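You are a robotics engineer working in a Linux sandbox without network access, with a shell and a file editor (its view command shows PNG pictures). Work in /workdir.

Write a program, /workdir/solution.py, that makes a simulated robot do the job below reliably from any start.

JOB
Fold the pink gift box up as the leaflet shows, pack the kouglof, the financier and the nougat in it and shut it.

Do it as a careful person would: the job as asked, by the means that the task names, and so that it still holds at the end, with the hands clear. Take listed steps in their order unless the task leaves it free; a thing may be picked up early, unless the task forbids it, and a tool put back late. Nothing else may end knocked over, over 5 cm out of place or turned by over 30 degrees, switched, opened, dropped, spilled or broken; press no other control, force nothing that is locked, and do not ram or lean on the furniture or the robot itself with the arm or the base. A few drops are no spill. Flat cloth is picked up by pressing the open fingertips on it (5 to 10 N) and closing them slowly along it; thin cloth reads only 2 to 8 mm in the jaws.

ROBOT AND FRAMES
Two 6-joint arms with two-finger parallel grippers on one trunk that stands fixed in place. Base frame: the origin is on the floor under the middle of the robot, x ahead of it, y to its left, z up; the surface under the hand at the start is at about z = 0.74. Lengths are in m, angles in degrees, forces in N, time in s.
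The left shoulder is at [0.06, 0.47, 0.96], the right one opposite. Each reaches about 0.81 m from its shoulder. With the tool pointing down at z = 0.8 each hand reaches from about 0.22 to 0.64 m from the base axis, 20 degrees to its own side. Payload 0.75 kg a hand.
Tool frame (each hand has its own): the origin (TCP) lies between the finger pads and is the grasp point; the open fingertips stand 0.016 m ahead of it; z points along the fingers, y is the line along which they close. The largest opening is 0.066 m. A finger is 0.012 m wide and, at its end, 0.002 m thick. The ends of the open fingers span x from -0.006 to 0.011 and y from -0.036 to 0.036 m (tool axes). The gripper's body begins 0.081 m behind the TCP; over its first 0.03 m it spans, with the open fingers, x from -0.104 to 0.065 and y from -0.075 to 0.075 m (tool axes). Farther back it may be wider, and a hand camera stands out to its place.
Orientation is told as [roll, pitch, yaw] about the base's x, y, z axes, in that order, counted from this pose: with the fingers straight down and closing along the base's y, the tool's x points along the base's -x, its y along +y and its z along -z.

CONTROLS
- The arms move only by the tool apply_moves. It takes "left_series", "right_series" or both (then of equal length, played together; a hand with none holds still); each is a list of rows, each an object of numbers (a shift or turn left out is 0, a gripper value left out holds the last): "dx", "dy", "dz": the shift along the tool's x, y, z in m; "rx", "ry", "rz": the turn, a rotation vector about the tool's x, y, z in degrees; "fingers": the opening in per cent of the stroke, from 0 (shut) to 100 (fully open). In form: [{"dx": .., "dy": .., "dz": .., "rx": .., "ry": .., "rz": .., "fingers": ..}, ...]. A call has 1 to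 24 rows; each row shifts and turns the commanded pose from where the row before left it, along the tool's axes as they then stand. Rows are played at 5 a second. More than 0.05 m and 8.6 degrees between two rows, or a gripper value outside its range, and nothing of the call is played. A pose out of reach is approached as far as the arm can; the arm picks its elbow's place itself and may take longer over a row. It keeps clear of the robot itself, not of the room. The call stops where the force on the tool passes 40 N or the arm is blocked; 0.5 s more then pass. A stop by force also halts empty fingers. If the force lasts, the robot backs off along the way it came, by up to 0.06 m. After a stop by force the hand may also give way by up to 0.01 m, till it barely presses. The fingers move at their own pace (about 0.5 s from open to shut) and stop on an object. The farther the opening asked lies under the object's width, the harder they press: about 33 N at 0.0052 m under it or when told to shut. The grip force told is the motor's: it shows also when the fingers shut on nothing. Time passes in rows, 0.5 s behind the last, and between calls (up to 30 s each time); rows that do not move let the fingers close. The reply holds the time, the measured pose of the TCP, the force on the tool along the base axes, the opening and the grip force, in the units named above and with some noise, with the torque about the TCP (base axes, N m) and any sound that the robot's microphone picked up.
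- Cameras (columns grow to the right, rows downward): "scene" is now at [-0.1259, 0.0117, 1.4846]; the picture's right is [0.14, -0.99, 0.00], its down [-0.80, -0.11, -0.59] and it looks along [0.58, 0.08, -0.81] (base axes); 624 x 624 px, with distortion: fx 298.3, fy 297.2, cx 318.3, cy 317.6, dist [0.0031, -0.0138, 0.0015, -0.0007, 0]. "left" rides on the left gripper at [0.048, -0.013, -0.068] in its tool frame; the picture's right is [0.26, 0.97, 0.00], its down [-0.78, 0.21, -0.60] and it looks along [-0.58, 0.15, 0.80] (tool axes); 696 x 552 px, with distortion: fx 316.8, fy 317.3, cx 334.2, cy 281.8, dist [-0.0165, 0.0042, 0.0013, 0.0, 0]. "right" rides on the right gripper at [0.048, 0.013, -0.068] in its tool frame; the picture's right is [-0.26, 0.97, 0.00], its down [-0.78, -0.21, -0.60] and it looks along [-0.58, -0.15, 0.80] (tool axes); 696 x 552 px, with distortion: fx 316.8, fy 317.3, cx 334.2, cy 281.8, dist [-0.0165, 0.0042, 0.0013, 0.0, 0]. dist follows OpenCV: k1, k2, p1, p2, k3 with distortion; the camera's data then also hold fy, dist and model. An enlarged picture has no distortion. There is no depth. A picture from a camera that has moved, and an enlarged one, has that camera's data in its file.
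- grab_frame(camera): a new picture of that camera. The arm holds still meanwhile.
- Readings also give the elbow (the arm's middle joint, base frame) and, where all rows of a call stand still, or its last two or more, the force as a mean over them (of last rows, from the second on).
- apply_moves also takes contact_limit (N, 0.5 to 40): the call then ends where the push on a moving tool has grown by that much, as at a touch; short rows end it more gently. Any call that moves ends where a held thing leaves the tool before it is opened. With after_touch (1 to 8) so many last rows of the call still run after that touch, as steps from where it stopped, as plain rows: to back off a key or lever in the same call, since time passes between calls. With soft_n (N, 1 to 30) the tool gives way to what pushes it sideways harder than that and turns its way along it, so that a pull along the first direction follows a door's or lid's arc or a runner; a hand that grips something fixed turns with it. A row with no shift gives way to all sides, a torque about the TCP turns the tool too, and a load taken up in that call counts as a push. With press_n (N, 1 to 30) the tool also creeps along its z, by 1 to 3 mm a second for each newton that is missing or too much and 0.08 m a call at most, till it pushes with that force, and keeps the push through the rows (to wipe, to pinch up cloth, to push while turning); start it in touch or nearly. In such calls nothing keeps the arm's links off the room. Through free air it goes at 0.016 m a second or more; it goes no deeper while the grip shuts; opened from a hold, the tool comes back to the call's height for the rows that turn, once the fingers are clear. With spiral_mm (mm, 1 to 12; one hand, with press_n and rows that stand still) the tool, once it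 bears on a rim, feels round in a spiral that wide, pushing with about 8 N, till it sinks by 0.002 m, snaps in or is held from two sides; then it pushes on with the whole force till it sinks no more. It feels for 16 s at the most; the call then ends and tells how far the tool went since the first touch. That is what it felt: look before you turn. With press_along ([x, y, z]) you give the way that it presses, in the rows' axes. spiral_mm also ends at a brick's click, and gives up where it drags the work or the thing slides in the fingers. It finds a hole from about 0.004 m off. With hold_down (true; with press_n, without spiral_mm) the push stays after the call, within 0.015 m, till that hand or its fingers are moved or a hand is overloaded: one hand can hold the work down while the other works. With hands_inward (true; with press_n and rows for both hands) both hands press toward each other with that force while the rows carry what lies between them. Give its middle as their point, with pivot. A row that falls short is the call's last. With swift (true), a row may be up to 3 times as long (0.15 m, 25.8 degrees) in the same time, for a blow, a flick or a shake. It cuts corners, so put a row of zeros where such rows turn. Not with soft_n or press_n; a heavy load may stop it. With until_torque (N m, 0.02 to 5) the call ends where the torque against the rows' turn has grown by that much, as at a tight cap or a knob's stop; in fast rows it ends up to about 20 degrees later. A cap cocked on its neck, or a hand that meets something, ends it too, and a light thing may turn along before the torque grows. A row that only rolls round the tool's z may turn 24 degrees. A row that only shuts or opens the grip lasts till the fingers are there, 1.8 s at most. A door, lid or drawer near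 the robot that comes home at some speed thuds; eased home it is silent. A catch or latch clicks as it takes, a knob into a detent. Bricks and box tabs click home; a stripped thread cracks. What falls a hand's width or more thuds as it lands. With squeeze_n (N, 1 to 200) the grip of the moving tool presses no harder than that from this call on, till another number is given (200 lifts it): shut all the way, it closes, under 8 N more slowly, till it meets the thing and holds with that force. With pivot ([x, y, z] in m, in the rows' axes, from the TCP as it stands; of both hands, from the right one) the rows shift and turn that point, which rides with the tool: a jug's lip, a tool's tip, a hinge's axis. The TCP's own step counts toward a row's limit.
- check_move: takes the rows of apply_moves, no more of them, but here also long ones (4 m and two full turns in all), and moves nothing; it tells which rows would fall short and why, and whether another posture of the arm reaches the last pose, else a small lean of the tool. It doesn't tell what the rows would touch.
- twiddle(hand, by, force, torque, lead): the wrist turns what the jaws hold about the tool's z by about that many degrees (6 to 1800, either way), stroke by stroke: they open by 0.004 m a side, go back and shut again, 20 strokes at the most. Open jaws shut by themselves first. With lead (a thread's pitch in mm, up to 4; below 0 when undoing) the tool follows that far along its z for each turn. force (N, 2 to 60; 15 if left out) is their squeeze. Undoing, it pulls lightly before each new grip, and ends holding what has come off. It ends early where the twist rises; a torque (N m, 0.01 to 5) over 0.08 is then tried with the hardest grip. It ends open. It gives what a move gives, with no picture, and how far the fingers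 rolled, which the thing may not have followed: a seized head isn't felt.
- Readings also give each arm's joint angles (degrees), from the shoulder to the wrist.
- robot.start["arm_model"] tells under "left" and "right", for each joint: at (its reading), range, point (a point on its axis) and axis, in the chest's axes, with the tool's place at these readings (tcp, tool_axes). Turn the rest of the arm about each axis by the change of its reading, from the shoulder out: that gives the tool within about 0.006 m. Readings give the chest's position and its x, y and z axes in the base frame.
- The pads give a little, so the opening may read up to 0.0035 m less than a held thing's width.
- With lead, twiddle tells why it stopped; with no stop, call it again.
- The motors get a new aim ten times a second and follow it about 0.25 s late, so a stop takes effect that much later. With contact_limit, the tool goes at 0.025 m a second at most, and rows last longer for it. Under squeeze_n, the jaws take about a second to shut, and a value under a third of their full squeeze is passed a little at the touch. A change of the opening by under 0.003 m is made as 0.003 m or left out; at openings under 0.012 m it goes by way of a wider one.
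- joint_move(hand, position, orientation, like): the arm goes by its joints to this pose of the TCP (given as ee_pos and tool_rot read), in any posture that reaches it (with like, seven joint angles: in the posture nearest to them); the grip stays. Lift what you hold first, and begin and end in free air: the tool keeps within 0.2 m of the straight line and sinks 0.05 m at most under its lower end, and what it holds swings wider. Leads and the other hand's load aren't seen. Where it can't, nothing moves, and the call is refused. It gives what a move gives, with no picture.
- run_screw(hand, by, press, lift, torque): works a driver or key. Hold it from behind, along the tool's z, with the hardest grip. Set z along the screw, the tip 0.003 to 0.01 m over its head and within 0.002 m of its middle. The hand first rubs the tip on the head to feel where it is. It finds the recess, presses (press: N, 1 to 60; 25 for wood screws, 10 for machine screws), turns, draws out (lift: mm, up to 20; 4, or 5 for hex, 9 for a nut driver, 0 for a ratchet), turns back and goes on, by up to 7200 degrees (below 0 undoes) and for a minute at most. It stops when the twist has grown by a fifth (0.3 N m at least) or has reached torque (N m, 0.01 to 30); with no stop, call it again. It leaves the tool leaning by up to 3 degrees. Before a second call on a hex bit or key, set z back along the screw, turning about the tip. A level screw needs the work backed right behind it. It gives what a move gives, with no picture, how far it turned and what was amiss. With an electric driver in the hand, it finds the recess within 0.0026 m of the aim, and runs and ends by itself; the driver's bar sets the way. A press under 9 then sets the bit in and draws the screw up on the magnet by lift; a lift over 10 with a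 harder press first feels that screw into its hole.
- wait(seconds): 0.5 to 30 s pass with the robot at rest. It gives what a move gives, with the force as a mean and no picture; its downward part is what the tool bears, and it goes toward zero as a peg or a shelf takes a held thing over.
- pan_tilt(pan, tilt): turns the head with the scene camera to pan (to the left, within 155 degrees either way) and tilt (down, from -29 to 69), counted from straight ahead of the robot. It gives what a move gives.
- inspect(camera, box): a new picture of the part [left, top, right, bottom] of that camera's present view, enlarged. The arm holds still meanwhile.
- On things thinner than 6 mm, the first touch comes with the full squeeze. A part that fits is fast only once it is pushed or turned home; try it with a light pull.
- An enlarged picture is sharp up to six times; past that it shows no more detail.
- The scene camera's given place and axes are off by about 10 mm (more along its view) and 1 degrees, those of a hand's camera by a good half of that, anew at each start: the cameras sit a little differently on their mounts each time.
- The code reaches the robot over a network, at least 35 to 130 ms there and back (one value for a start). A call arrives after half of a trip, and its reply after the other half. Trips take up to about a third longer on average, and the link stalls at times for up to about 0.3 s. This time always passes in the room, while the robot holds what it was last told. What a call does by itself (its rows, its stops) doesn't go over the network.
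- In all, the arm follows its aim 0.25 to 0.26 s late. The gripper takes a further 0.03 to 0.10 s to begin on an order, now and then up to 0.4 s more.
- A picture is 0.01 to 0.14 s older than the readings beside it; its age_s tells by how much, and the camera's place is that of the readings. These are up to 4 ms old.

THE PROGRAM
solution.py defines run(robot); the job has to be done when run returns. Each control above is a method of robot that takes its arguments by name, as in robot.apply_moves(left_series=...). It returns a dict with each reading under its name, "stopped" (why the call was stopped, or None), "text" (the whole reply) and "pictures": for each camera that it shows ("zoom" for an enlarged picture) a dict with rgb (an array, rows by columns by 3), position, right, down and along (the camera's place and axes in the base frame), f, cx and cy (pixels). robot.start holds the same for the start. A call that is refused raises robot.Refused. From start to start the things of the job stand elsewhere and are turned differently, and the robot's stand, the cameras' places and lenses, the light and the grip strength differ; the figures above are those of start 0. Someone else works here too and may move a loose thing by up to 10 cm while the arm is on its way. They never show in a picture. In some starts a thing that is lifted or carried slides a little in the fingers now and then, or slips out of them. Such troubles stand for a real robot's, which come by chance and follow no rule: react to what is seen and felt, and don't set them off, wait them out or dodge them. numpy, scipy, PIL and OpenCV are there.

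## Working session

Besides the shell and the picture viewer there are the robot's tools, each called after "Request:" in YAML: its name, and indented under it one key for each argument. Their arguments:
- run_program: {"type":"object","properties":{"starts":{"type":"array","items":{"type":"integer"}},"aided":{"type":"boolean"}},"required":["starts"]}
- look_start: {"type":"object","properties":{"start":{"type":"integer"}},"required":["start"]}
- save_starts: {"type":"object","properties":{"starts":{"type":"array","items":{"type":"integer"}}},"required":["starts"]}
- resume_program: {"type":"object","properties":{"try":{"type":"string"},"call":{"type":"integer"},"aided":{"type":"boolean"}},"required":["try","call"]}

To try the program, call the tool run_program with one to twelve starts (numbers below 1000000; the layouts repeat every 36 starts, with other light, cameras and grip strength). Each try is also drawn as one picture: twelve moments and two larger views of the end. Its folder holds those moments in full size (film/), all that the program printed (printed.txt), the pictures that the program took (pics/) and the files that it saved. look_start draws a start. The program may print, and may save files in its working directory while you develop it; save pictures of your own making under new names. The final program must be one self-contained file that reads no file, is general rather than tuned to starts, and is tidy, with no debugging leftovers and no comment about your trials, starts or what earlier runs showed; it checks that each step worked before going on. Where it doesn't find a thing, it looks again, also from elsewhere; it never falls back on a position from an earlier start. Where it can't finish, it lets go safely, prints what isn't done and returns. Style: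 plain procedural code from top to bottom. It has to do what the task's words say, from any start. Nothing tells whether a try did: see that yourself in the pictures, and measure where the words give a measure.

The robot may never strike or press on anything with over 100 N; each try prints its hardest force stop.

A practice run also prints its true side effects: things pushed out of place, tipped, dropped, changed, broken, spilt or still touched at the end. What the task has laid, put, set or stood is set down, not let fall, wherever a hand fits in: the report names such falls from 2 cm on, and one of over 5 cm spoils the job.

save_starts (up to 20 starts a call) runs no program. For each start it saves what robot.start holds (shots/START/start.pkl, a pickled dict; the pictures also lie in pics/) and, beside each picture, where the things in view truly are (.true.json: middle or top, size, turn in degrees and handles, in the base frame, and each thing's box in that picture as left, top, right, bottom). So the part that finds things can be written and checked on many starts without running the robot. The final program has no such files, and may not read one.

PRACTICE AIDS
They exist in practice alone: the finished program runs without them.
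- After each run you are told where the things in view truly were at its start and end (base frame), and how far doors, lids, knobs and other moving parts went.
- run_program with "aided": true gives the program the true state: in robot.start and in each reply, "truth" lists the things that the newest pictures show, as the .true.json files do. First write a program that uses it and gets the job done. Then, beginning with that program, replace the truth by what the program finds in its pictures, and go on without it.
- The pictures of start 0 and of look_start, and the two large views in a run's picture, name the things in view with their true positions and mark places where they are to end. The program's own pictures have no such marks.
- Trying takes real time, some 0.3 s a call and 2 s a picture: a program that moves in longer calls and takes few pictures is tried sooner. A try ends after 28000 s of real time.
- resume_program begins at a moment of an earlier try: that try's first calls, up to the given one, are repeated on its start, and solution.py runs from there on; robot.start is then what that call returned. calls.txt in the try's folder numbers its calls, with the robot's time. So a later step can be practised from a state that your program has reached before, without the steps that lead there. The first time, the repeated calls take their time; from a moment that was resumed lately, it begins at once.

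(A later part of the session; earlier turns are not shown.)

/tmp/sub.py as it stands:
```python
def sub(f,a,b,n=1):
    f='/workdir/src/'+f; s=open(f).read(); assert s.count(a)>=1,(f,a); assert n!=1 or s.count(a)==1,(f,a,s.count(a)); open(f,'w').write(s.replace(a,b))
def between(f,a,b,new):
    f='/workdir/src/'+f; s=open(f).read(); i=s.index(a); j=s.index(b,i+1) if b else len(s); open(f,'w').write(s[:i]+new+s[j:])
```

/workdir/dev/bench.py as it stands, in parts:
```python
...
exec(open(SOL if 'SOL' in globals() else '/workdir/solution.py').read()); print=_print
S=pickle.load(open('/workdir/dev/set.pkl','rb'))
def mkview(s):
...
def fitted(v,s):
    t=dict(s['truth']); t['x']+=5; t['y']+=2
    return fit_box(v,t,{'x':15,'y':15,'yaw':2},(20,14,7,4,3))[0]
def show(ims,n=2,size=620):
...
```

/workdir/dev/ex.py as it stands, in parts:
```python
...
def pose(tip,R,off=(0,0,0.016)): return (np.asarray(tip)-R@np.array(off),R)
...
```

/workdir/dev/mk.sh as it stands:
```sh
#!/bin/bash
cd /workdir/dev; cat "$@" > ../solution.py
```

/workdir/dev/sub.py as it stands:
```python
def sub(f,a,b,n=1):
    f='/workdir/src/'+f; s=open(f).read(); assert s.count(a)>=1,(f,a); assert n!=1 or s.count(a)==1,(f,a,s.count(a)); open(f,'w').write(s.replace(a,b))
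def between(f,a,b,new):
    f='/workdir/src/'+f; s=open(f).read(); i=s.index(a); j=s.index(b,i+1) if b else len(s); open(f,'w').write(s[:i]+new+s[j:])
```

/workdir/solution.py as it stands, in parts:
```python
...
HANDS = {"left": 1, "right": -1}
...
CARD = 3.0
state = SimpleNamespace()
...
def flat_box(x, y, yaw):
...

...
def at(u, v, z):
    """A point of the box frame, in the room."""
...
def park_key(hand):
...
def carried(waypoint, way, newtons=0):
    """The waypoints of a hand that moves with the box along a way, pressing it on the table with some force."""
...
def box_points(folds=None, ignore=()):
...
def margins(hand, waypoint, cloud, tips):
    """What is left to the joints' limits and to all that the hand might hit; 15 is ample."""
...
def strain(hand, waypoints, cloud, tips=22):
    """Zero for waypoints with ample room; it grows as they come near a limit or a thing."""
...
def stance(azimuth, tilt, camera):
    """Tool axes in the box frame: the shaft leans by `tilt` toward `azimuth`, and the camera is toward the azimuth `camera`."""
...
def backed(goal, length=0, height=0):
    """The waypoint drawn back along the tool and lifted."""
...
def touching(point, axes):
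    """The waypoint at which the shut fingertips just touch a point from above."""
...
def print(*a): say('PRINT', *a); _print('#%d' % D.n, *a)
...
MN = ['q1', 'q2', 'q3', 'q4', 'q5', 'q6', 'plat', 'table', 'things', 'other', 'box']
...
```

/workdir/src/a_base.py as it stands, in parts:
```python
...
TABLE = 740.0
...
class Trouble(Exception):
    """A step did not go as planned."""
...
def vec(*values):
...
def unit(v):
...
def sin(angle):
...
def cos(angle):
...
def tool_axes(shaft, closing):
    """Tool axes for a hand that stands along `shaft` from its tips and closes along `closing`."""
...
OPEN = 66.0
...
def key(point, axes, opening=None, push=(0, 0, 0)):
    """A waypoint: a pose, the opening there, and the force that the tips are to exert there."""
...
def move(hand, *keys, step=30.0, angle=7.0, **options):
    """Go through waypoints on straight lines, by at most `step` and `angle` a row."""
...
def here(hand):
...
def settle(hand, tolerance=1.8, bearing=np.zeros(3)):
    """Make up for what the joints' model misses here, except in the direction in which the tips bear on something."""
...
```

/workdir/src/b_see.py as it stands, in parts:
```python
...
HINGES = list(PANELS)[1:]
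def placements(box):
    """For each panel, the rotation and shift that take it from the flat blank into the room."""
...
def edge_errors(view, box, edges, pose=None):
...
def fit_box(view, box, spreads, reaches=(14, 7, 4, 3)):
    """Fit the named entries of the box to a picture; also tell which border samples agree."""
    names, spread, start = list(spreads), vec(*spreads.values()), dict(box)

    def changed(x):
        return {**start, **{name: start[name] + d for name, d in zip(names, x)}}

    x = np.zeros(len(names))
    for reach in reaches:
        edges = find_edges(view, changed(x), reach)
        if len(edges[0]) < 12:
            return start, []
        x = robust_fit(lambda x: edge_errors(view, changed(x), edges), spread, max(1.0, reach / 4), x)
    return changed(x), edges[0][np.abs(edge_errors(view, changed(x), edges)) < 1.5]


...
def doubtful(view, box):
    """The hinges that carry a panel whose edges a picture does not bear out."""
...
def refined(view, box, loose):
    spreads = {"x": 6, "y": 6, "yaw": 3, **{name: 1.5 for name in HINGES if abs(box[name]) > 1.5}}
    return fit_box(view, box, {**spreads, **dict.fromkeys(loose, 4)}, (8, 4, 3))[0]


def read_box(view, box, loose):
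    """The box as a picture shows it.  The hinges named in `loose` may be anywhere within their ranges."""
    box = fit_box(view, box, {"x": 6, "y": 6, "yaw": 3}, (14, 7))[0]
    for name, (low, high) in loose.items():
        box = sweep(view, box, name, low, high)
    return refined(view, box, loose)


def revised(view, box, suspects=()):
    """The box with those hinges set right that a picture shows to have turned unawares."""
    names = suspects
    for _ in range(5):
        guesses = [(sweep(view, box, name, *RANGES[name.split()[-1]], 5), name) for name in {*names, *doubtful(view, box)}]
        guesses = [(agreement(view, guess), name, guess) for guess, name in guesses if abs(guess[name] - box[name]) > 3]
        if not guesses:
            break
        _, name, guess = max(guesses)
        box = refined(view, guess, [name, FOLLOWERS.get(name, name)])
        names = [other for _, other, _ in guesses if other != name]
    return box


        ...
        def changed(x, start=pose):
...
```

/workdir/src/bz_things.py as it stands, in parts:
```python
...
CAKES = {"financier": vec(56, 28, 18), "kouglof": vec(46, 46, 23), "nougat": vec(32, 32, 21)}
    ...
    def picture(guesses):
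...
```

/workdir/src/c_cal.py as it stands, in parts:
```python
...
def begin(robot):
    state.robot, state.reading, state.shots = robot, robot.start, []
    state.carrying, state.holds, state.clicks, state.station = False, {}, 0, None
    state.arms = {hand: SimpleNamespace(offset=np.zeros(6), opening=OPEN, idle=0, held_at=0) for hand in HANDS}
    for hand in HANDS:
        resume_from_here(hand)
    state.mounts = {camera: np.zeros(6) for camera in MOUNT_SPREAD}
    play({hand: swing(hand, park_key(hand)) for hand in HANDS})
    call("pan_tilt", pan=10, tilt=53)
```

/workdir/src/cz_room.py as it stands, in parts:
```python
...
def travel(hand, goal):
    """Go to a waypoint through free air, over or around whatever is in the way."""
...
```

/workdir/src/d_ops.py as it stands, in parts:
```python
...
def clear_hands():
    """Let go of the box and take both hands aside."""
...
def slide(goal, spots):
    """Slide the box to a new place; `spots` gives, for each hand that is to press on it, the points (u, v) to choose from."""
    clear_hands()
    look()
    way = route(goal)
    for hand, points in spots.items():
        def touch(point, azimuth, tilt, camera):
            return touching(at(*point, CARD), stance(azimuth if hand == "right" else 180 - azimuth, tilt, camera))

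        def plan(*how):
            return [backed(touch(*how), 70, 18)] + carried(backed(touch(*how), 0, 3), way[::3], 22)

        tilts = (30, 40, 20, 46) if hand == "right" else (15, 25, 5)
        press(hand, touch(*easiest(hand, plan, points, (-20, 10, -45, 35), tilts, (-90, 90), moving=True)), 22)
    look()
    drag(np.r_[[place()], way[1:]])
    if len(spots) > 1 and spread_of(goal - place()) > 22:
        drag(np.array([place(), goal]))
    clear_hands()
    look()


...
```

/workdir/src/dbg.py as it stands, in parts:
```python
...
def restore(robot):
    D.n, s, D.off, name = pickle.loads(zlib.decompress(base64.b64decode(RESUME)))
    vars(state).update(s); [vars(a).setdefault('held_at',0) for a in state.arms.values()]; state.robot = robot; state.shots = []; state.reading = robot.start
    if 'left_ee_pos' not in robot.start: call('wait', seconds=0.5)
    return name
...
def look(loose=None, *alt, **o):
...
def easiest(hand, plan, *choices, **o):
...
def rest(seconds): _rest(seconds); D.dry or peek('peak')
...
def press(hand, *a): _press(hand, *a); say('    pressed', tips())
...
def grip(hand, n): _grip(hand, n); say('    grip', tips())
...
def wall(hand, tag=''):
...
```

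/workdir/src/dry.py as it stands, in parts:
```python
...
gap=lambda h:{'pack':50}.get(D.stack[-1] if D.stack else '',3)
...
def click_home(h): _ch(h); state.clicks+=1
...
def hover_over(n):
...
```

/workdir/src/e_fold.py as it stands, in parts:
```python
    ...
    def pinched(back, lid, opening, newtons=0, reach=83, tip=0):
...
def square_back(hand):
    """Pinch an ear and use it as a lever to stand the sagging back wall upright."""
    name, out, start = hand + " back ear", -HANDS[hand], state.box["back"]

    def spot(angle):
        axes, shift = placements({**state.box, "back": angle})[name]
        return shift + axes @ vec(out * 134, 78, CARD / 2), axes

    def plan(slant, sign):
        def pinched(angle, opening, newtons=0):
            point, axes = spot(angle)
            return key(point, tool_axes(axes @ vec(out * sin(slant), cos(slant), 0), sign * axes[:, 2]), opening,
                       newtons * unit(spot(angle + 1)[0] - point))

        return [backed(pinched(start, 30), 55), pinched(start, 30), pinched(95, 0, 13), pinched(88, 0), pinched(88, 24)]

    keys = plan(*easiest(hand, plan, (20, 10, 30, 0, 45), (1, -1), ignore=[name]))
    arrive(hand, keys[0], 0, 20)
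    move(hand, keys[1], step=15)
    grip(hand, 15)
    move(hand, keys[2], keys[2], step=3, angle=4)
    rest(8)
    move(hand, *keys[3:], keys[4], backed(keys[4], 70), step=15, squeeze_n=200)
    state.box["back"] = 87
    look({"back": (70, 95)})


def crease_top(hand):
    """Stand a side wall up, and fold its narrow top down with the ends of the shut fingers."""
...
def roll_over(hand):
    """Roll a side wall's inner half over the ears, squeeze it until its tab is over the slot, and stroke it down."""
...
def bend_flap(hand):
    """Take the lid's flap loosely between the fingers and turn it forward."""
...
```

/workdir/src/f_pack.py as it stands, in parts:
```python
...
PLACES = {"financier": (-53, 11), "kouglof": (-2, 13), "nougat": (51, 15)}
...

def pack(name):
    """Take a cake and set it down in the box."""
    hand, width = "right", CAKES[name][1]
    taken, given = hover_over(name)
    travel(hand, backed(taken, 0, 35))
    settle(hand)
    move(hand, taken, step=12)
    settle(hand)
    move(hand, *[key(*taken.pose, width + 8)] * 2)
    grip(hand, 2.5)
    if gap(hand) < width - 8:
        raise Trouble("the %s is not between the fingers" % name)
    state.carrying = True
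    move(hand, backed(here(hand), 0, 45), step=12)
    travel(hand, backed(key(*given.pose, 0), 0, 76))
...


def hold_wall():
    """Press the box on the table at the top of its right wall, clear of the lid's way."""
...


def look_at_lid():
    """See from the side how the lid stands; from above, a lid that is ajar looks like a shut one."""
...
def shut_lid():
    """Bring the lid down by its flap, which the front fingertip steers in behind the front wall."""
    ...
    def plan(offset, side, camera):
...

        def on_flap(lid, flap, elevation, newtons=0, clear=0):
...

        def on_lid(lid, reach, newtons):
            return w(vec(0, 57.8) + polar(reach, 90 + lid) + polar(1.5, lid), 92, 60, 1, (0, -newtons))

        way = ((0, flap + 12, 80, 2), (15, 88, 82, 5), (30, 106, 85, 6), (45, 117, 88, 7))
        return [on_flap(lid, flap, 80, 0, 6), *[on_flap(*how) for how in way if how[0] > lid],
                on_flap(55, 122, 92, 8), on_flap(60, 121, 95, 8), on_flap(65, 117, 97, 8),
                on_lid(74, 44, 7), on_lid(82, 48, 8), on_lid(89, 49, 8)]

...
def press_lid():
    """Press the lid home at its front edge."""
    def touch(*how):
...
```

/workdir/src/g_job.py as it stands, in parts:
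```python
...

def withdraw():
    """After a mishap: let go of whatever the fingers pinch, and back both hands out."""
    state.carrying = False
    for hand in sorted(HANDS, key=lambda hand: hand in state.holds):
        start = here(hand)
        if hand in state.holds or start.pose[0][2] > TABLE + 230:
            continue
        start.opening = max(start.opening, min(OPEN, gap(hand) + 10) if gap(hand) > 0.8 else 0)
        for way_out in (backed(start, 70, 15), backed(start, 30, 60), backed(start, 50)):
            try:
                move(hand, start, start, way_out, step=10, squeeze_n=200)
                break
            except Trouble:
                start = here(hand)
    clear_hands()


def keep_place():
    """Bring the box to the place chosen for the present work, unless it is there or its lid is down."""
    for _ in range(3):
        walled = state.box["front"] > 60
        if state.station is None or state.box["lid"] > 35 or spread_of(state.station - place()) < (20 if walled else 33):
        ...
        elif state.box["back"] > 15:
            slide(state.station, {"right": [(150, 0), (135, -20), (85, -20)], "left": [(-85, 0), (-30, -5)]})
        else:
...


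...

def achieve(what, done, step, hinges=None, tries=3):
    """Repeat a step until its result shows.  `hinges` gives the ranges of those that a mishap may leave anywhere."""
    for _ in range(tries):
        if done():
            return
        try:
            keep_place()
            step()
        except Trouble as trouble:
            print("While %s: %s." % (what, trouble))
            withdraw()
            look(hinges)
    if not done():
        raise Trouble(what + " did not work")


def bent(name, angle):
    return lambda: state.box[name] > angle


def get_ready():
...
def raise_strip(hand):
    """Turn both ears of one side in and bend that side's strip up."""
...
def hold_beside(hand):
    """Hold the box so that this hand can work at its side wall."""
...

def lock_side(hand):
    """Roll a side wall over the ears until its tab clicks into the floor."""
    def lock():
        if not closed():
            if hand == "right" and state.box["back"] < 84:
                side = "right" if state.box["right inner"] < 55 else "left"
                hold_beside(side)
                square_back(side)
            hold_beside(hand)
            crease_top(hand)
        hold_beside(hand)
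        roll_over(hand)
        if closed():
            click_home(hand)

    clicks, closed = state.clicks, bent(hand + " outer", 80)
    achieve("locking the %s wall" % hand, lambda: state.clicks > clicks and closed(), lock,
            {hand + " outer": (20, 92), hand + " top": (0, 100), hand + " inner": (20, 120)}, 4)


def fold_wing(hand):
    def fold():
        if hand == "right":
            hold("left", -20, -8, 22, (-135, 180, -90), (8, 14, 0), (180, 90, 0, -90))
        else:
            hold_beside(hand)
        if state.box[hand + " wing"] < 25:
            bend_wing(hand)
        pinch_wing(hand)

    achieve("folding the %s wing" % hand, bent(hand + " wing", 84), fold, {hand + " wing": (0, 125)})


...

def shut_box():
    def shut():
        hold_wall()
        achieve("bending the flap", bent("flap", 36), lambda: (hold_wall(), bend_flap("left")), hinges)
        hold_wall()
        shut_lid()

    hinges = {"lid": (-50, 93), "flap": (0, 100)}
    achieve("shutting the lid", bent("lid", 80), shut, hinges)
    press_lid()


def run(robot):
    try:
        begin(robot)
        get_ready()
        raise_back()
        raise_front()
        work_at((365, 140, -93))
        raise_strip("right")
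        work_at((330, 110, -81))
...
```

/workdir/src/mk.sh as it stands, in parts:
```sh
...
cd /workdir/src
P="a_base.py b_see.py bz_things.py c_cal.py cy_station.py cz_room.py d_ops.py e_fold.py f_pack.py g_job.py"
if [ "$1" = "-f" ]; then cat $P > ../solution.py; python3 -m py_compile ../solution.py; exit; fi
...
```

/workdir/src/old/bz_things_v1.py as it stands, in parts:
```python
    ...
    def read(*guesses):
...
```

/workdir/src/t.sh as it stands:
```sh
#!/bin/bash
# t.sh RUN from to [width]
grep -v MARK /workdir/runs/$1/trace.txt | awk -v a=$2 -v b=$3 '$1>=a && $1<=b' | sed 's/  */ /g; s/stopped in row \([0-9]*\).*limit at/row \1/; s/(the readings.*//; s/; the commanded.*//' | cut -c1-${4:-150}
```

View /tmp/o.png

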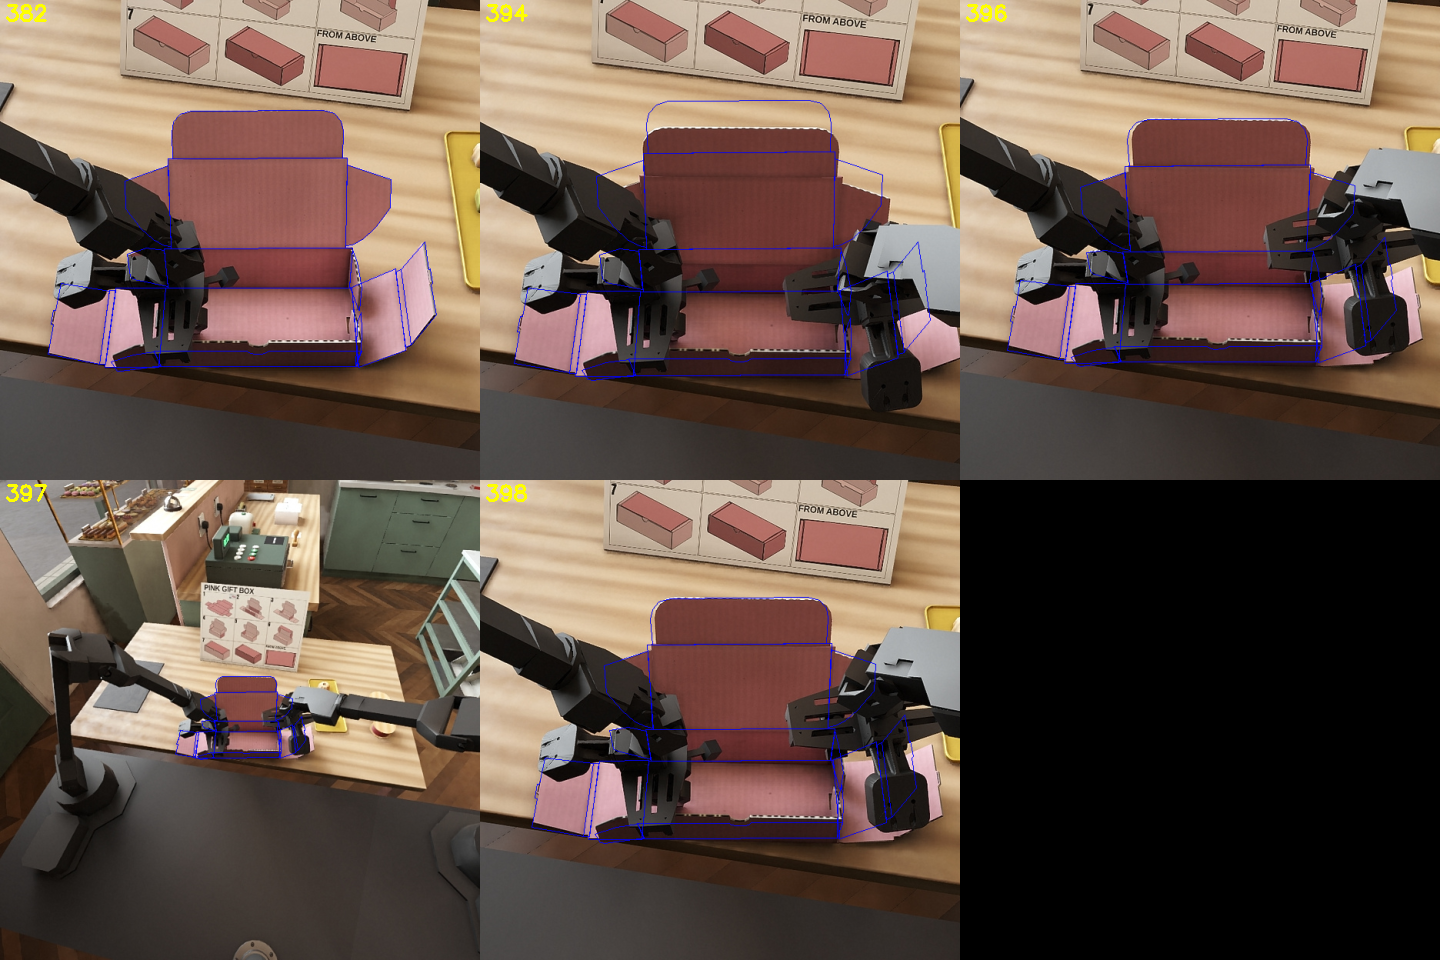

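```bash
cd /workdir/src; ./t.sh 084_start13 165 275 170; cat dry.py
```

```text
 168 look (310 241 -60) back 85 lid -15 flap 3 lbe -13 | q 0.96 E [-2.3 -5.6 -1.3]
 168 == 3 raise_front()
 168 slide [ 380. 160. -112.]
 169 look (310 241 -60) | q 0.96 E [-2.1 -5.6 -1.3]
 169 plan r moving | plat 5
 172 look (310 241 -60) rbe -13 | q 0.95 E [-2.3 -5.7 -1.3]
 175 pressed r[152 -2 4 e 2 -2 -1 F 1 -1 21 g0]
 175 plan l ((-30,-5),10,5,90) | box 0
 175 plan l moving | q6 3
 187 PRINT While tipping the right inner wall up: the left hand finds no hold.
 187 withdraw
 196 look (310 242 -60) | q 0.96 E [-2.8 -5.8 -1.4]
 196 slide [ 380. 160. -112.]
 197 look (310 242 -60) | q 0.96 E [-2.7 -5.9 -1.4]
 197 plan r moving | plat 5
 200 look (310 242 -60) | q 0.95 E [-2.8 -6.1 -1.4]
 202 pressed r[153 -4 4 e 3 -5 -1 F 0 2 20 g0]
 202 plan l ((-30,-5),35,5,90) | box -1
 202 plan l moving | q6 4
 211 pressed l[-34 -8 3 e -4 -3 1 F -7 -1 29 g0] r[153 -4 4 e 3 -4 -1 F -1 2 20 g0]
 212 look (310 242 -60) | q 0.94 E [-3. -6.3 -1.4]
 215 look (388 161 -100) back 78 | q 0.85 E [-3. -5.6 -1.3]
 215 PRINT While tipping the right inner wall up: the left arm does not reach [390. 192. 742.].
 215 withdraw
 225 look (386 163 -100) | q 0.91 E [-3.1 -5.3 -1.4]
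 225 slide [ 380. 160. -112.]
 226 look (386 163 -100) | q 0.91 E [-3.2 -5.3 -1.4]
 229 look (386 163 -100) | q 0.91 E [-3.2 -5.4 -1.4]
 231 pressed r[153 -2 3 e 3 -2 -0 F -1 0 22 g0]
 237 pressed l[-87 -5 4 e -2 -5 0 F -3 -2 26 g0] r[152 -2 3 e 3 -2 -0 F -2 2 20 g0]
 238 look (386 163 -100) | q 0.88 E [-3.4 -5.4 -1.4]
 240 look (384 155 -112) | q 0.93 E [-3.7 -5. -1.2]
 249 look (381 157 -112) | q 0.96 E [-3.2 -5.1 -0.5]
 249 tip_up left right inner
 252 look (381 157 -112) | q 0.94 E [-3.6 -4.9 -0.6]
 270 peak (386 156 -114) ri 44 l[192 -32 22 e 2 -5 4 F -5 -9 32 g51]
 273 look (389 160 -113) ri 21 | q 0.95 E [-3.5 -4.6 -1.3]
 273 tip_up left left inner
# kinematic dry run of ../solution.py over layouts.  usage: dry.py "starts"
import sys,os,json,glob
os.chdir('/tmp'); exec(open('/workdir/solution.py').read())
def layout(s):
    T={}
    for f in glob.glob('/workdir/shots/%d/pics/*.true.json'%s):
        for t in json.load(open(f))['things']: T[t['name']]=t
    return T
SLATE={0:(435,670),1:(485,470),2:(435,450),3:(485,620),4:(435,520),5:(535,520),6:(435,490),7:(385,520),8:(535,550),9:(435,620),10:(385,520),11:(485,620),12:(435,520),13:(535,670),14:(435,570),15:(435,620),16:(485,670),17:(385,520),18:(435,670),19:(435,670)}
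def fplay(paths,**o):
    for h,rows in paths.items():
        for r in rows:
            if not reachable(h,r.pose): raise Trouble('%s unreachable %s in %s q %s'%(h,np.round(r.pose[0]),D.stack,np.round(inverse(h,r.pose))))
        a=state.arms[h]; a.aim,a.push,a.opening=r.pose,r.push,r.opening
        if D.stack and _inspect.stack(0)[2].function=='move':
            m=np.min([margins(h,k,None,22) for k in rows[::2]],axis=0); bad=' '.join('%s %.0f'%(n,v) for n,v in zip(MN,m) if v<1 and n!='table')
            if bad: say('    move',h[0],_inspect.stack(0)[3].function,bad)
_play=fplay; nop=lambda *a,**k:None
actual=lambda h:state.arms[h].aim; force=lambda h:-state.arms[h].push; anchor=settle=insist=look=_rest=nop; D.dry=True
gap=lambda h:{'pack':50}.get(D.stack[-1] if D.stack else '',3)
def lean(h,n,drop=0): move(h,key(state.arms[h].aim[0]-Z*drop,state.arms[h].aim[1],None,Z*(2-n)))
def level(h,w,r): arrive(h,w((r,8),86,OPEN,1)); return 87,0
_sc=scoop
def scoop(*a):
    global gap
    g=gap; gap=lambda h:60
    try:_sc(*a)
    finally: gap=g
_look=look
_ch=click_home
def click_home(h): _ch(h); state.clicks+=1
def begin(r): state.arms={h:SimpleNamespace(offset=np.zeros(6),aim=park_key(h).pose,opening=OPEN,push=np.zeros(3),idle=0,held_at=0) for h in HANDS}; state.holds={}; state.carrying=False; state.reading={}; state.clicks=0; state.station=None
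def calibrate(h):
    if h=='left': b=T['pink gift box']; state.box=flat_box(b['centre'][0]*1000,b['centre'][1]*1000,b['yaw'])
    survey_poses(h,8)
def survey_table():
    f=T['financier']; c=vec(*f['centre'][:2],0)*1000+Z*745; sx,sy=SLATE[S]
    state.dish=np.r_[filled(c,118,270,f['yaw']),filled(c+20*Z,64,216,f['yaw'])]; state.leaflet=sx+190
    state.fixtures=np.r_[filled(vec(sx,sy-52,745),310,84,0),[(state.leaflet+.2*z,y,TABLE+z) for y in range(sy-680,sy-200,15) for z in range(0,281,20)]]; state.obstacles=np.r_[state.fixtures,state.dish]
def find_cake(n):
    return state.cakes.setdefault(n,SimpleNamespace(foot=vec(*T[n]['centre'][:2],0)*1000+Z*DISH_TOP,yaw=T[n]['yaw']))
def hover_over(n):
    a,b=plan_cake(n); c=box_points(); note('right','take tilt %.0f'%np.degrees(np.arccos(-a.pose[1][2,2])),[a],c,12,5); note('right','give',[b],c,12,3); travel('right',backed(a,0,50)); return a,b
print=lambda *a:say('PRINT',*a)
for S in eval(sys.argv[1]):
    T=layout(S)
    if 'slate platter' in T: SLATE[S]=tuple(int(round(x*1000)) for x in T['slate platter']['centre'][:2])
    D.lines=[]; D.stack=[]; t0=time.time(); run(None); out=[]; op=''
    for l in D.lines:
        l=' '.join(l.split()[1:]); w=l.split()[0]
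        if w in('slide','carry'): out.append(w[0]+l[l.index('['):].replace('.','').replace(' ',',')); op=w
        elif w in('plan','move') or w=='PRINT' and 'END' not in l:
            x='%s:%s'%(op,l.replace('plan ','') if os.environ.get('V') or w!='plan' else l.split()[1]+('T' if 'travel' in l else '')+l.split('|')[1])
            if x not in out: out.append(x)
        elif w not in('pressed','grip','==','PRINT'): op=l.replace('left','l').replace('right','r').replace(' ','.')
    _print(S,*out,'(%.0fs)'%(time.time()-t0),sep=' ; ',flush=True)
```

```bash
cd /workdir/src; cat > /tmp/a.py <<'E'
exec(open('/workdir/solution.py').read()); print=_print
state.arms={h:SimpleNamespace(offset=np.zeros(6),aim=park_key(h).pose) for h in HANDS}; state.carrying=False; state.obstacles=np.array([[900,0,740.]])
for start,goal in (((310,241,-60),(380,160,-112)),((301,222,-62),(380,240,-107)),((280,205,-62),(380,160,-107)),((340,200,-62),(380,160,-107)),((360,190,-62),(380,160,-107))):
    state.box=flat_box(*start); state.box.update({'back':85,'lid':-14,'flap':15,'left back ear':-13,'right back ear':-13})
    way=np.linspace(start,goal,13); cloud=box_points(); out=[]
    for how in itertools.product([(-140,0),(-85,0),(-85,-30),(-30,-5),(-30,-30)],(-20,10,-45,35,80),(15,25,5),range(0,360,45)):
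        p,az,tilt,cam=how; t=touching(at(*p,CARD),stance(180-az,tilt,cam))
        keys=[backed(t,70,18)]+carried(backed(t,0,3),way[::3],22)
        out.append((strain('left',keys[:2],cloud)+strain('left',keys[2:],None),how,keys))
    out.sort(key=lambda o:o[0]); print(start); seen=set()
    for c,how,keys in out:
        if how[0] in seen: continue
        seen.add(how[0]); m=np.min([margins('left',k,cloud,22) for k in keys[:2]],axis=0); m[:9]=np.minimum(m[:9],np.min([margins('left',k,None,22) for k in keys[2:]],axis=0))
        print('  %.0f'%c,how,'x %.0f'%at(*how[0],0)[0],' '.join('%s %.0f'%(n,v) for n,v in zip(MN,m) if v<12))
E
python3 /tmp/a.py
```

```text
(310, 241, -60)
  11 ((-30, -30), 80, 5, 180) x 269 plat 12
  22 ((-30, -5), -45, 5, 180) x 291 box 10
  186 ((-85, -30), 80, 5, 180) x 242 plat 1
  421 ((-85, 0), -45, 5, 225) x 268 plat 3 box -2
  536 ((-140, 0), 35, 25, 180) x 240 plat -2 box -1
(301, 222, -62)
  73 ((-30, -5), -45, 5, 180) x 283 plat 8 box 10
  108 ((-30, -30), 80, 5, 225) x 260 plat 9 box 7
  245 ((-85, -30), 80, 5, 0) x 235 plat -1
  588 ((-140, 0), 35, 25, 180) x 235 plat -3 box -1
  594 ((-85, 0), -20, 5, 225) x 261 plat -2 box -3
(280, 205, -62)
  173 ((-30, -30), 80, 15, 90) x 239 q6 8 plat 10 box 5
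  408 ((-30, -5), 10, 5, 90) x 262 q6 8 plat 7 box -2
  426 ((-85, -30), 80, 5, 90) x 214 q6 6 plat -4
  708 ((-140, 0), 80, 5, 135) x 214 plat -3 box -5
  708 ((-85, 0), 80, 15, 180) x 240 plat 9 box -11
(340, 200, -62)
  0 ((-85, -30), 80, 5, 180) x 274 
  0 ((-30, -30), -20, 5, 135) x 299 
  5 ((-30, -5), -45, 15, 225) x 322 
  13 ((-140, 0), 35, 25, 270) x 274 box 11
  104 ((-85, 0), -45, 5, 180) x 300 box 5
(360, 190, -62)
  0 ((-140, 0), 10, 25, 270) x 294 
  0 ((-85, -30), -20, 5, 135) x 294 
  0 ((-30, -30), -20, 5, 135) x 319 
  0 ((-30, -5), -45, 15, 225) x 342 
  60 ((-85, 0), -45, 15, 225) x 320 q5 9
```

```bash
cd /workdir/src; cat > /tmp/p.py <<'E'
exec(open('/tmp/sub.py').read())
# locked hinges
sub('b_see.py','''for name in HINGES if abs(box[name]) > 1.5}}
    return fit_box(view, box, {**spreads, **dict.fromkeys(loose, 4)}, (8, 4, 3))[0]''','''for name in HINGES if abs(box[name]) > 1.5 and name not in state.locked}}
    return fit_box(view, box, {**spreads, **dict.fromkeys(loose, 4)}, (8, 4, 3))''')
sub('b_see.py','''for name in {*names, *doubtful(view, box)}]''','''
                   for name in sorted({*names, *doubtful(view, box)} - state.locked)]''')
sub('b_see.py','''5), name) \n''','''5), name)\n''')
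sub('b_see.py','''    """Fit the named entries of the box to a picture; also tell which border samples agree."""''','''    """Fit the named entries of the box to a picture."""''')
sub('b_see.py','return start, []','return start')
sub('b_see.py','''    return changed(x), edges[0][np.abs(edge_errors(view, changed(x), edges)) < 1.5]''','''    return changed(x)''')
sub('b_see.py','''(14, 7))[0]''','''(14, 7))''')
sub('c_cal.py','''state.carrying, state.holds, state.clicks, state.station = False, {}, 0, None''','''state.carrying, state.holds, state.clicks, state.station, state.locked = None, {}, 0, None, set()''')
# slide
sub('d_ops.py','''        tilts = (30, 40, 20, 46) if hand == "right" else (15, 25, 5)
        press(hand, touch(*easiest(hand, plan, points, (-20, 10, -45, 35), tilts, (-90, 90), moving=True)), 22)''',
'''        on_table = [point for point in points if at(*point, 0)[0] > state.front_edge] or points[-1:]
        stances = ((30, 40, 20, 46), (-90, 90)) if hand == "right" else ((15, 25, 5), (-90, 90, 180, 225, 135, 0))
        press(hand, touch(*easiest(hand, plan, on_table, (-20, 10, -45, 35), *stances, moving=True)), 22)''')
sub('g_job.py','''{"right": [(150, 0), (135, -20), (85, -20)], "left": [(-85, 0), (-30, -5)]}''','''{"right": [(150, 0), (135, -20), (85, -20)], "left": [(-140, 0), (-85, 0), (-30, -5)]}''')
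# square_back
sub('e_fold.py','''    def spot(angle):
        axes, shift = placements({**state.box, "back": angle})[name]''','''    def spot(angle, ear):
        axes, shift = placements({**state.box, "back": angle, name: ear})[name]''')
sub('e_fold.py','''        def pinched(angle, opening, newtons=0):
            point, axes = spot(angle)
            return key(point, tool_axes(axes @ vec(out * sin(slant), cos(slant), 0), sign * axes[:, 2]), opening,
                       newtons * unit(spot(angle + 1)[0] - point))

        return [backed(pinched(start, 30), 55), pinched(start, 30), pinched(95, 0, 13), pinched(88, 0), pinched(88, 24)]
''','''        def pinched(angle, opening, newtons=0, ear=97):
            point, axes = spot(angle, ear)
            return key(point, tool_axes(axes @ vec(out * sin(slant), cos(slant), 0), sign * axes[:, 2]), opening,
                       newtons * unit(spot(angle + 1, ear)[0] - point))

        # The ear is turned well in first, so that its corner comes down on the floor and not on the side wall.
        return [backed(pinched(start, 30, 0, 90), 55), pinched(start, 30, 0, 90), pinched(start, 0),
                *[pinched(94, 0, 12)] * 2, pinched(88, 0), pinched(88, 24, 0, 92)]
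''')
sub('e_fold.py','''    move(hand, keys[2], keys[2], step=3, angle=4)
    rest(8)
    move(hand, *keys[3:], keys[4], backed(keys[4], 70), step=15, squeeze_n=200)
    state.box["back"] = 87
    look({"back": (70, 95)})''','''    move(hand, *keys[2:5], step=3, angle=4)
    rest(8)
    move(hand, *keys[5:], keys[6], backed(keys[6], 70), step=15, squeeze_n=200)
    state.box["back"] = 87
    look({"back": (70, 95), hand + " outer": (0, 60)})''')
# cakes
between('f_pack.py','def pack(name)','def hold_wall','''def set_down(goal):
    """Lower the cake in the right hand to a waypoint and let go of it."""
    shut = key(*goal.pose, 0)
    travel("right", backed(shut, 0, 76))
    settle("right")
    move("right", backed(shut, 0, 8), step=12)
    settle("right")
    move("right", shut, step=4)
    state.carrying, state.arms["right"].opening = None, goal.opening
    move("right", goal, goal, goal)
    move("right", backed(goal, 0, 76), step=15, squeeze_n=200)


def pack(name):
    """Take a cake and set it down in the box."""
    hand, width = "right", CAKES[name][1]
    taken, given = hover_over(name)
    travel(hand, backed(taken, 0, 35))
    settle(hand)
    move(hand, taken, step=12)
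    settle(hand)
    move(hand, *[key(*taken.pose, width + 8)] * 2)
    grip(hand, 2.5)
    rest(0.5)
    if gap(hand) < width - 8:
        raise Trouble("the %s is not between the fingers" % name)
    state.carrying = taken
    move(hand, backed(here(hand), 0, 45), step=12)
    set_down(given)
    state.cakes[name].foot = at(*PLACES[name], CARD + 1)


''')
# lid
sub('f_pack.py','''92, 60, 1, (0, -newtons))''','''92, OPEN, 1, (0, -newtons))''')
sub('f_pack.py','''        return [on_flap(lid, flap, 80, 0, 6), *[on_flap(*how) for how in way if how[0] > lid],''','''        return [on_flap(lid, flap, 80, 0, 6), *[on_flap(max(how[0], min(lid, 50) - 5), *how[1:]) for how in way],''')
sub('f_pack.py','''on_lid(74, 44, 7), on_lid(82, 48, 8), on_lid(89, 49, 8)]''','''on_lid(74, 46, 9), on_lid(82, 50, 10), on_lid(89, 52, 10)]''')
between('g_job.py','def withdraw','def keep_place','''def withdraw():
    """After a mishap: let go of whatever the fingers pinch, and back both hands out."""
    if state.carrying and gap("right") > 15:
        set_down(state.carrying)
    state.carrying = None
    for hand in sorted(HANDS, key=lambda hand: hand in state.holds):
        start = here(hand)
        if hand in state.holds or start.pose[0][2] > TABLE + 230:
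            continue
        start.opening = state.arms[hand].opening = max(start.opening, min(OPEN, gap(hand) + 10) if gap(hand) > 0.8 else 0)
        for way_out in (backed(start, 70, 15), backed(start, 30, 60), backed(start, 50)):
            try:
                move(hand, start, start)
                move(hand, way_out, step=10, squeeze_n=200)
                break
            except Trouble:
                start = here(hand)
    clear_hands()


''')
between('g_job.py','def achieve','def bent','''def achieve(what, done, step, hinges=None, tries=3):
    """Repeat a step until its result shows.  `hinges` gives the ranges of those that a mishap may leave anywhere."""
    for _ in range(tries):
        if done():
            return
        try:
            keep_place()
            step()
            if done():
                return
            clear_hands()
        except Trouble as trouble:
            print("While %s: %s." % (what, trouble))
            withdraw()
        look(hinges, suspects=HINGES)
    if not done():
        raise Trouble(what + " did not work")


''')
between('g_job.py','def lock_side','def fold_wing','''def lock_side(hand):
    """Roll a side wall over the ears until its tab clicks into the floor."""
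    def lock():
        if not closed():
            if hand == "right" and state.box["back"] < 84:
                side = "right" if state.box["right inner"] < 55 else "left"
                hold_beside(side)
                square_back(side)
            if state.box[hand + " top"] < 30:
                raise_strip(hand)
            hold_beside(hand)
            crease_top(hand)
            if state.box[hand + " outer"] < 25:
                return
        hold_beside(hand)
        roll_over(hand)
        if closed():
            click_home(hand)

    clicks, closed = state.clicks, bent(hand + " outer", 80)
    achieve("locking the %s wall" % hand, lambda: state.clicks > clicks and closed(), lock,
            {hand + " outer": (0, 92), hand + " top": (0, 100), hand + " inner": (0, 120)}, 5)
    angles = {hand + " outer": 89.5, hand + " top": 87, hand + " inner": 92, hand + " front ear": 89.5, hand + " back ear": 89.5}
    if state.locked:
        angles.update(front=89.6, back=89.6)
    state.box.update(angles)
    state.locked.update(angles)


''')
between('g_job.py','def shut_box','def run','''def shut_box():
    def tucked():
        return state.box["lid"] > 68

    def tuck():
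        hold_wall()
        achieve("bending the flap", lambda: state.box["flap"] > 36 or state.box["lid"] > 20, lambda: (hold_wall(), bend_flap("left")), hinges)
        hold_wall()
        shut_lid()

    hinges = {"lid": (-50, 93), "flap": (0, 100)}
    for _ in range(3):
        achieve("tucking the flap in", tucked, tuck, hinges, recheck=look_at_lid)
        press_lid()
        if state.box["lid"] > 82:
            return
    raise Trouble("the lid does not stay shut")


''')
sub('g_job.py','hinges=None, tries=3):','hinges=None, tries=3, recheck=None):')
sub('g_job.py','''        look(hinges, suspects=HINGES)
''','''        look(hinges, suspects=HINGES)
        if recheck:
            recheck()
''')
sub('dbg.py','''vars(state).update(s);''','''state.locked = set(); vars(state).update(s);''')
sub('dry.py','state.station=None','state.station=None; state.locked=set()')
E
python3 /tmp/p.py; sed -i 's/,(20,14,7,4,3))\[0\]/,(20,14,7,4,3))/; s/^S=pickle/state.locked=set(); S=pickle/' /workdir/dev/bench.py; ./mk.sh; grep -n "hold_wall()" g_job.py; python3 dry.py "(3,13,16,7)"
```

```text
206:        hold_wall()
207:        achieve("bending the flap", lambda: state.box["flap"] > 36 or state.box["lid"] > 20, lambda: (hold_wall(), bend_flap("left")), hinges)
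208:        hold_wall()
3 ; s[310,205,-62] ; s[,380,200,-112] ; slide:r plat -11 ; tip_up.l.r.inner:move l scoop plat -1 ; tip_up.l.r.inner:move l scoop plat 0 ; c[365,210,-93] ; c[330,110,-81] ; crease_top.r:r things 5 ; c[330,110,-97] ; c[315,80,-32] ; pack.financier:r box 2 ; c[335,110,-85] ; shut_lid:PRINT NOT DONE stage 16 tucking the flap in did not work ; (24s)
13 ; s[310,230,-52] ; s[310,245,-62] ; s[,380,180,-112] ; slide:r q2 3 ; slide:r plat -21 ; tip_up.l.r.inner:move l scoop plat -1 ; tip_up.l.r.inner:move l scoop plat 0 ; c[345,180,-98] ; c[353,150,-81] ; c[343,120,-97] ; c[315,100,-42] ; pack.financier:r plat 0 ; pack.financier:move r set_down plat 0 ; c[343,130,-85] ; shut_lid:PRINT NOT DONE stage 16 tucking the flap in did not work ; (23s)
16 ; s[310,250,-92] ; s[310,215,-62] ; s[,380,240,-107] ; c[385,230,-93] ; fold_ear.r.front:move r fold_ear things -0 ; c[334,160,-81] ; crease_top.r:r things 4 ; c[334,130,-97] ; c[315,80,-27] ; pack.financier:r box 2 ; pack.kouglof:r box 2 ; pack.nougat:r box -1 ; c[335,130,-85] ; shut_lid:PRINT NOT DONE stage 16 tucking the flap in did not work ; (25s)
7 ; s[,290,180,-112] ; s[280,195,-62] ; s[,380,160,-107] ; slide:l plat 3 box 4 ; c[365,140,-93] ; c[330,110,-81] ; c[330,110,-97] ; c[315,50,-42] ; c[335,110,-85] ; shut_lid:PRINT NOT DONE stage 16 tucking the flap in did not work ; (25s)
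```

```bash
cd /workdir/src; python3 - <<'E'
exec(open('/tmp/sub.py').read())
sub('d_ops.py','''        stances = ((30, 40, 20, 46), (-90, 90)) if hand == "right" else ((15, 25, 5), (-90, 90, 180, 225, 135, 0))
        press(hand, touch(*easiest(hand, plan, on_table, (-20, 10, -45, 35), *stances, moving=True)), 22)''',
'''        tilts = (30, 40, 20, 46) if hand == "right" else (15, 25, 5)
        press(hand, touch(*easiest(hand, plan, on_table, (-20, 10, -45, 35), tilts, (-90, 90, 180, 225, 135), moving=True)), 22)''')
sub('dry.py','''def begin(r)''','''def look_at_lid(): clear_hands(); state.box.update(lid=88,flap=90)
def begin(r)''')
E
./mk.sh; V=1 python3 dry.py "(13,)" | cut -c1-400; (python3 dry.py "range(0,20,2)" > /tmp/d0.txt &  python3 dry.py "range(1,20,2)" > /tmp/d1.txt; wait); sort -n /tmp/d0.txt /tmp/d1.txt | sed 's/ c\[[^;]*;//g' | cut -c1-330
```

```text
13 ; s[310,230,-52] ; s[310,245,-62] ; s[,380,180,-112] ; slide:r ((150,0),-20,30,-90) | q2 3 ; slide:r moving | plat -21 ; tip_up.l.r.inner:move l scoop plat -1 ; tip_up.l.r.inner:move l scoop plat 0 ; c[345,180,-98] ; c[353,150,-81] ; c[343,120,-97] ; c[315,100,-42] ; pack.financier:r give | plat 0 ; pack.financier:move r set_down plat 0 ; c[343,130,-85] ; (21s)
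0 ; s[310,205,-62] ; slide:r plat 3 ; slide:r q2 4 plat -4 ; s[,380,190,-112] ; tip_up.l.r.inner:move l scoop plat -1 ; tip_up.l.r.inner:move l scoop plat 0 ; crease_top.r:r things 4 ; pack.financier:r box 3 ; (23s)
1 ; s[310,145,-62] ; s[,380,130,-107] ; (22s)
2 ; s[310,125,-62] ; s[,380,110,-112] ; tip_up.l.r.inner:move l scoop plat -1 ; tip_up.l.r.inner:move l scoop plat 0 ; (23s)
3 ; s[310,205,-62] ; s[,380,200,-112] ; slide:r plat -11 ; tip_up.l.r.inner:move l scoop plat -1 ; tip_up.l.r.inner:move l scoop plat 0 ; crease_top.r:r things 5 ; pack.financier:r box 2 ; (23s)
4 ; s[310,195,-62] ; s[,380,160,-107] ; (23s)
5 ; s[310,195,-62] ; s[,380,160,-107] ; (22s)
6 ; s[310,165,-62] ; s[,380,150,-107] ; (21s)
7 ; s[,290,180,-112] ; s[280,195,-62] ; s[,380,160,-107] ; slide:l plat 3 box 4 ; (22s)
8 ; s[310,205,-62] ; s[,380,160,-107] ; (20s)
9 ; s[310,190,-94] ; s[310,205,-62] ; s[,380,190,-107] ; pack.financier:r box 2 ; (22s)
10 ; s[280,195,-62] ; slide:r q2 3 ; s[,380,160,-107] ; slide:l plat 3 box 4 ; (21s)
11 ; s[310,205,-62] ; s[,380,160,-107] ; pack.kouglof:r q6 2 ; pack.kouglof:move r set_down q6 1 ; (21s)
12 ; s[310,195,-62] ; s[,380,160,-107] ; (22s)
13 ; s[310,230,-52] ; s[310,245,-62] ; s[,380,180,-112] ; slide:r q2 3 ; slide:r plat -21 ; tip_up.l.r.inner:move l scoop plat -1 ; tip_up.l.r.inner:move l scoop plat 0 ; pack.financier:r plat 0 ; pack.financier:move r set_down plat 0 ; (22s)
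14 ; s[310,205,-62] ; s[,380,160,-107] ; (23s)
15 ; s[310,210,-62] ; s[,380,210,-112] ; slide:r plat -13 ; tip_up.l.r.inner:move l scoop plat -1 ; tip_up.l.r.inner:move l scoop plat 0 ; crease_top.r:r things 1 ; crease_top.r:move r arrive things 1 ; pack.financier:r box 2 ; pack.nougat:r box -1 ; (22s)
16 ; s[310,250,-92] ; s[310,215,-62] ; s[,380,240,-107] ; fold_ear.r.front:move r fold_ear things -0 ; crease_top.r:r things 4 ; pack.financier:r box 2 ; pack.kouglof:r box 2 ; pack.nougat:r box -1 ; (25s)
17 ; s[,290,180,-117] ; s[280,195,-62] ; slide:r plat -1 ; slide:move r arrive plat -0 ; s[,380,160,-107] ; slide:l plat 3 box 4 ; (25s)
18 ; s[310,225,-62] ; s[,380,240,-107] ; crease_top.r:r things 0 ; crease_top.r:move r arrive things 0 ; pack.financier:r box 2 ; pack.kouglof:r box 2 ; (22s)
19 ; s[310,225,-62] ; slide:r plat -9 ; slide:move r arrive plat -9 ; slide:move r lean plat -7 ; s[,370,210,-122] ; slide:r plat -6 ; slide:move r clear_hands plat -2 ; tip_up.l.r.inner:move l arrive plat -29 ; tip_up.l.r.inner:move l scoop plat -34 ; tip_up.l.r.inner:move l scoop plat -31 ; tip_up.l.r.inner:move l scoop plat -
```

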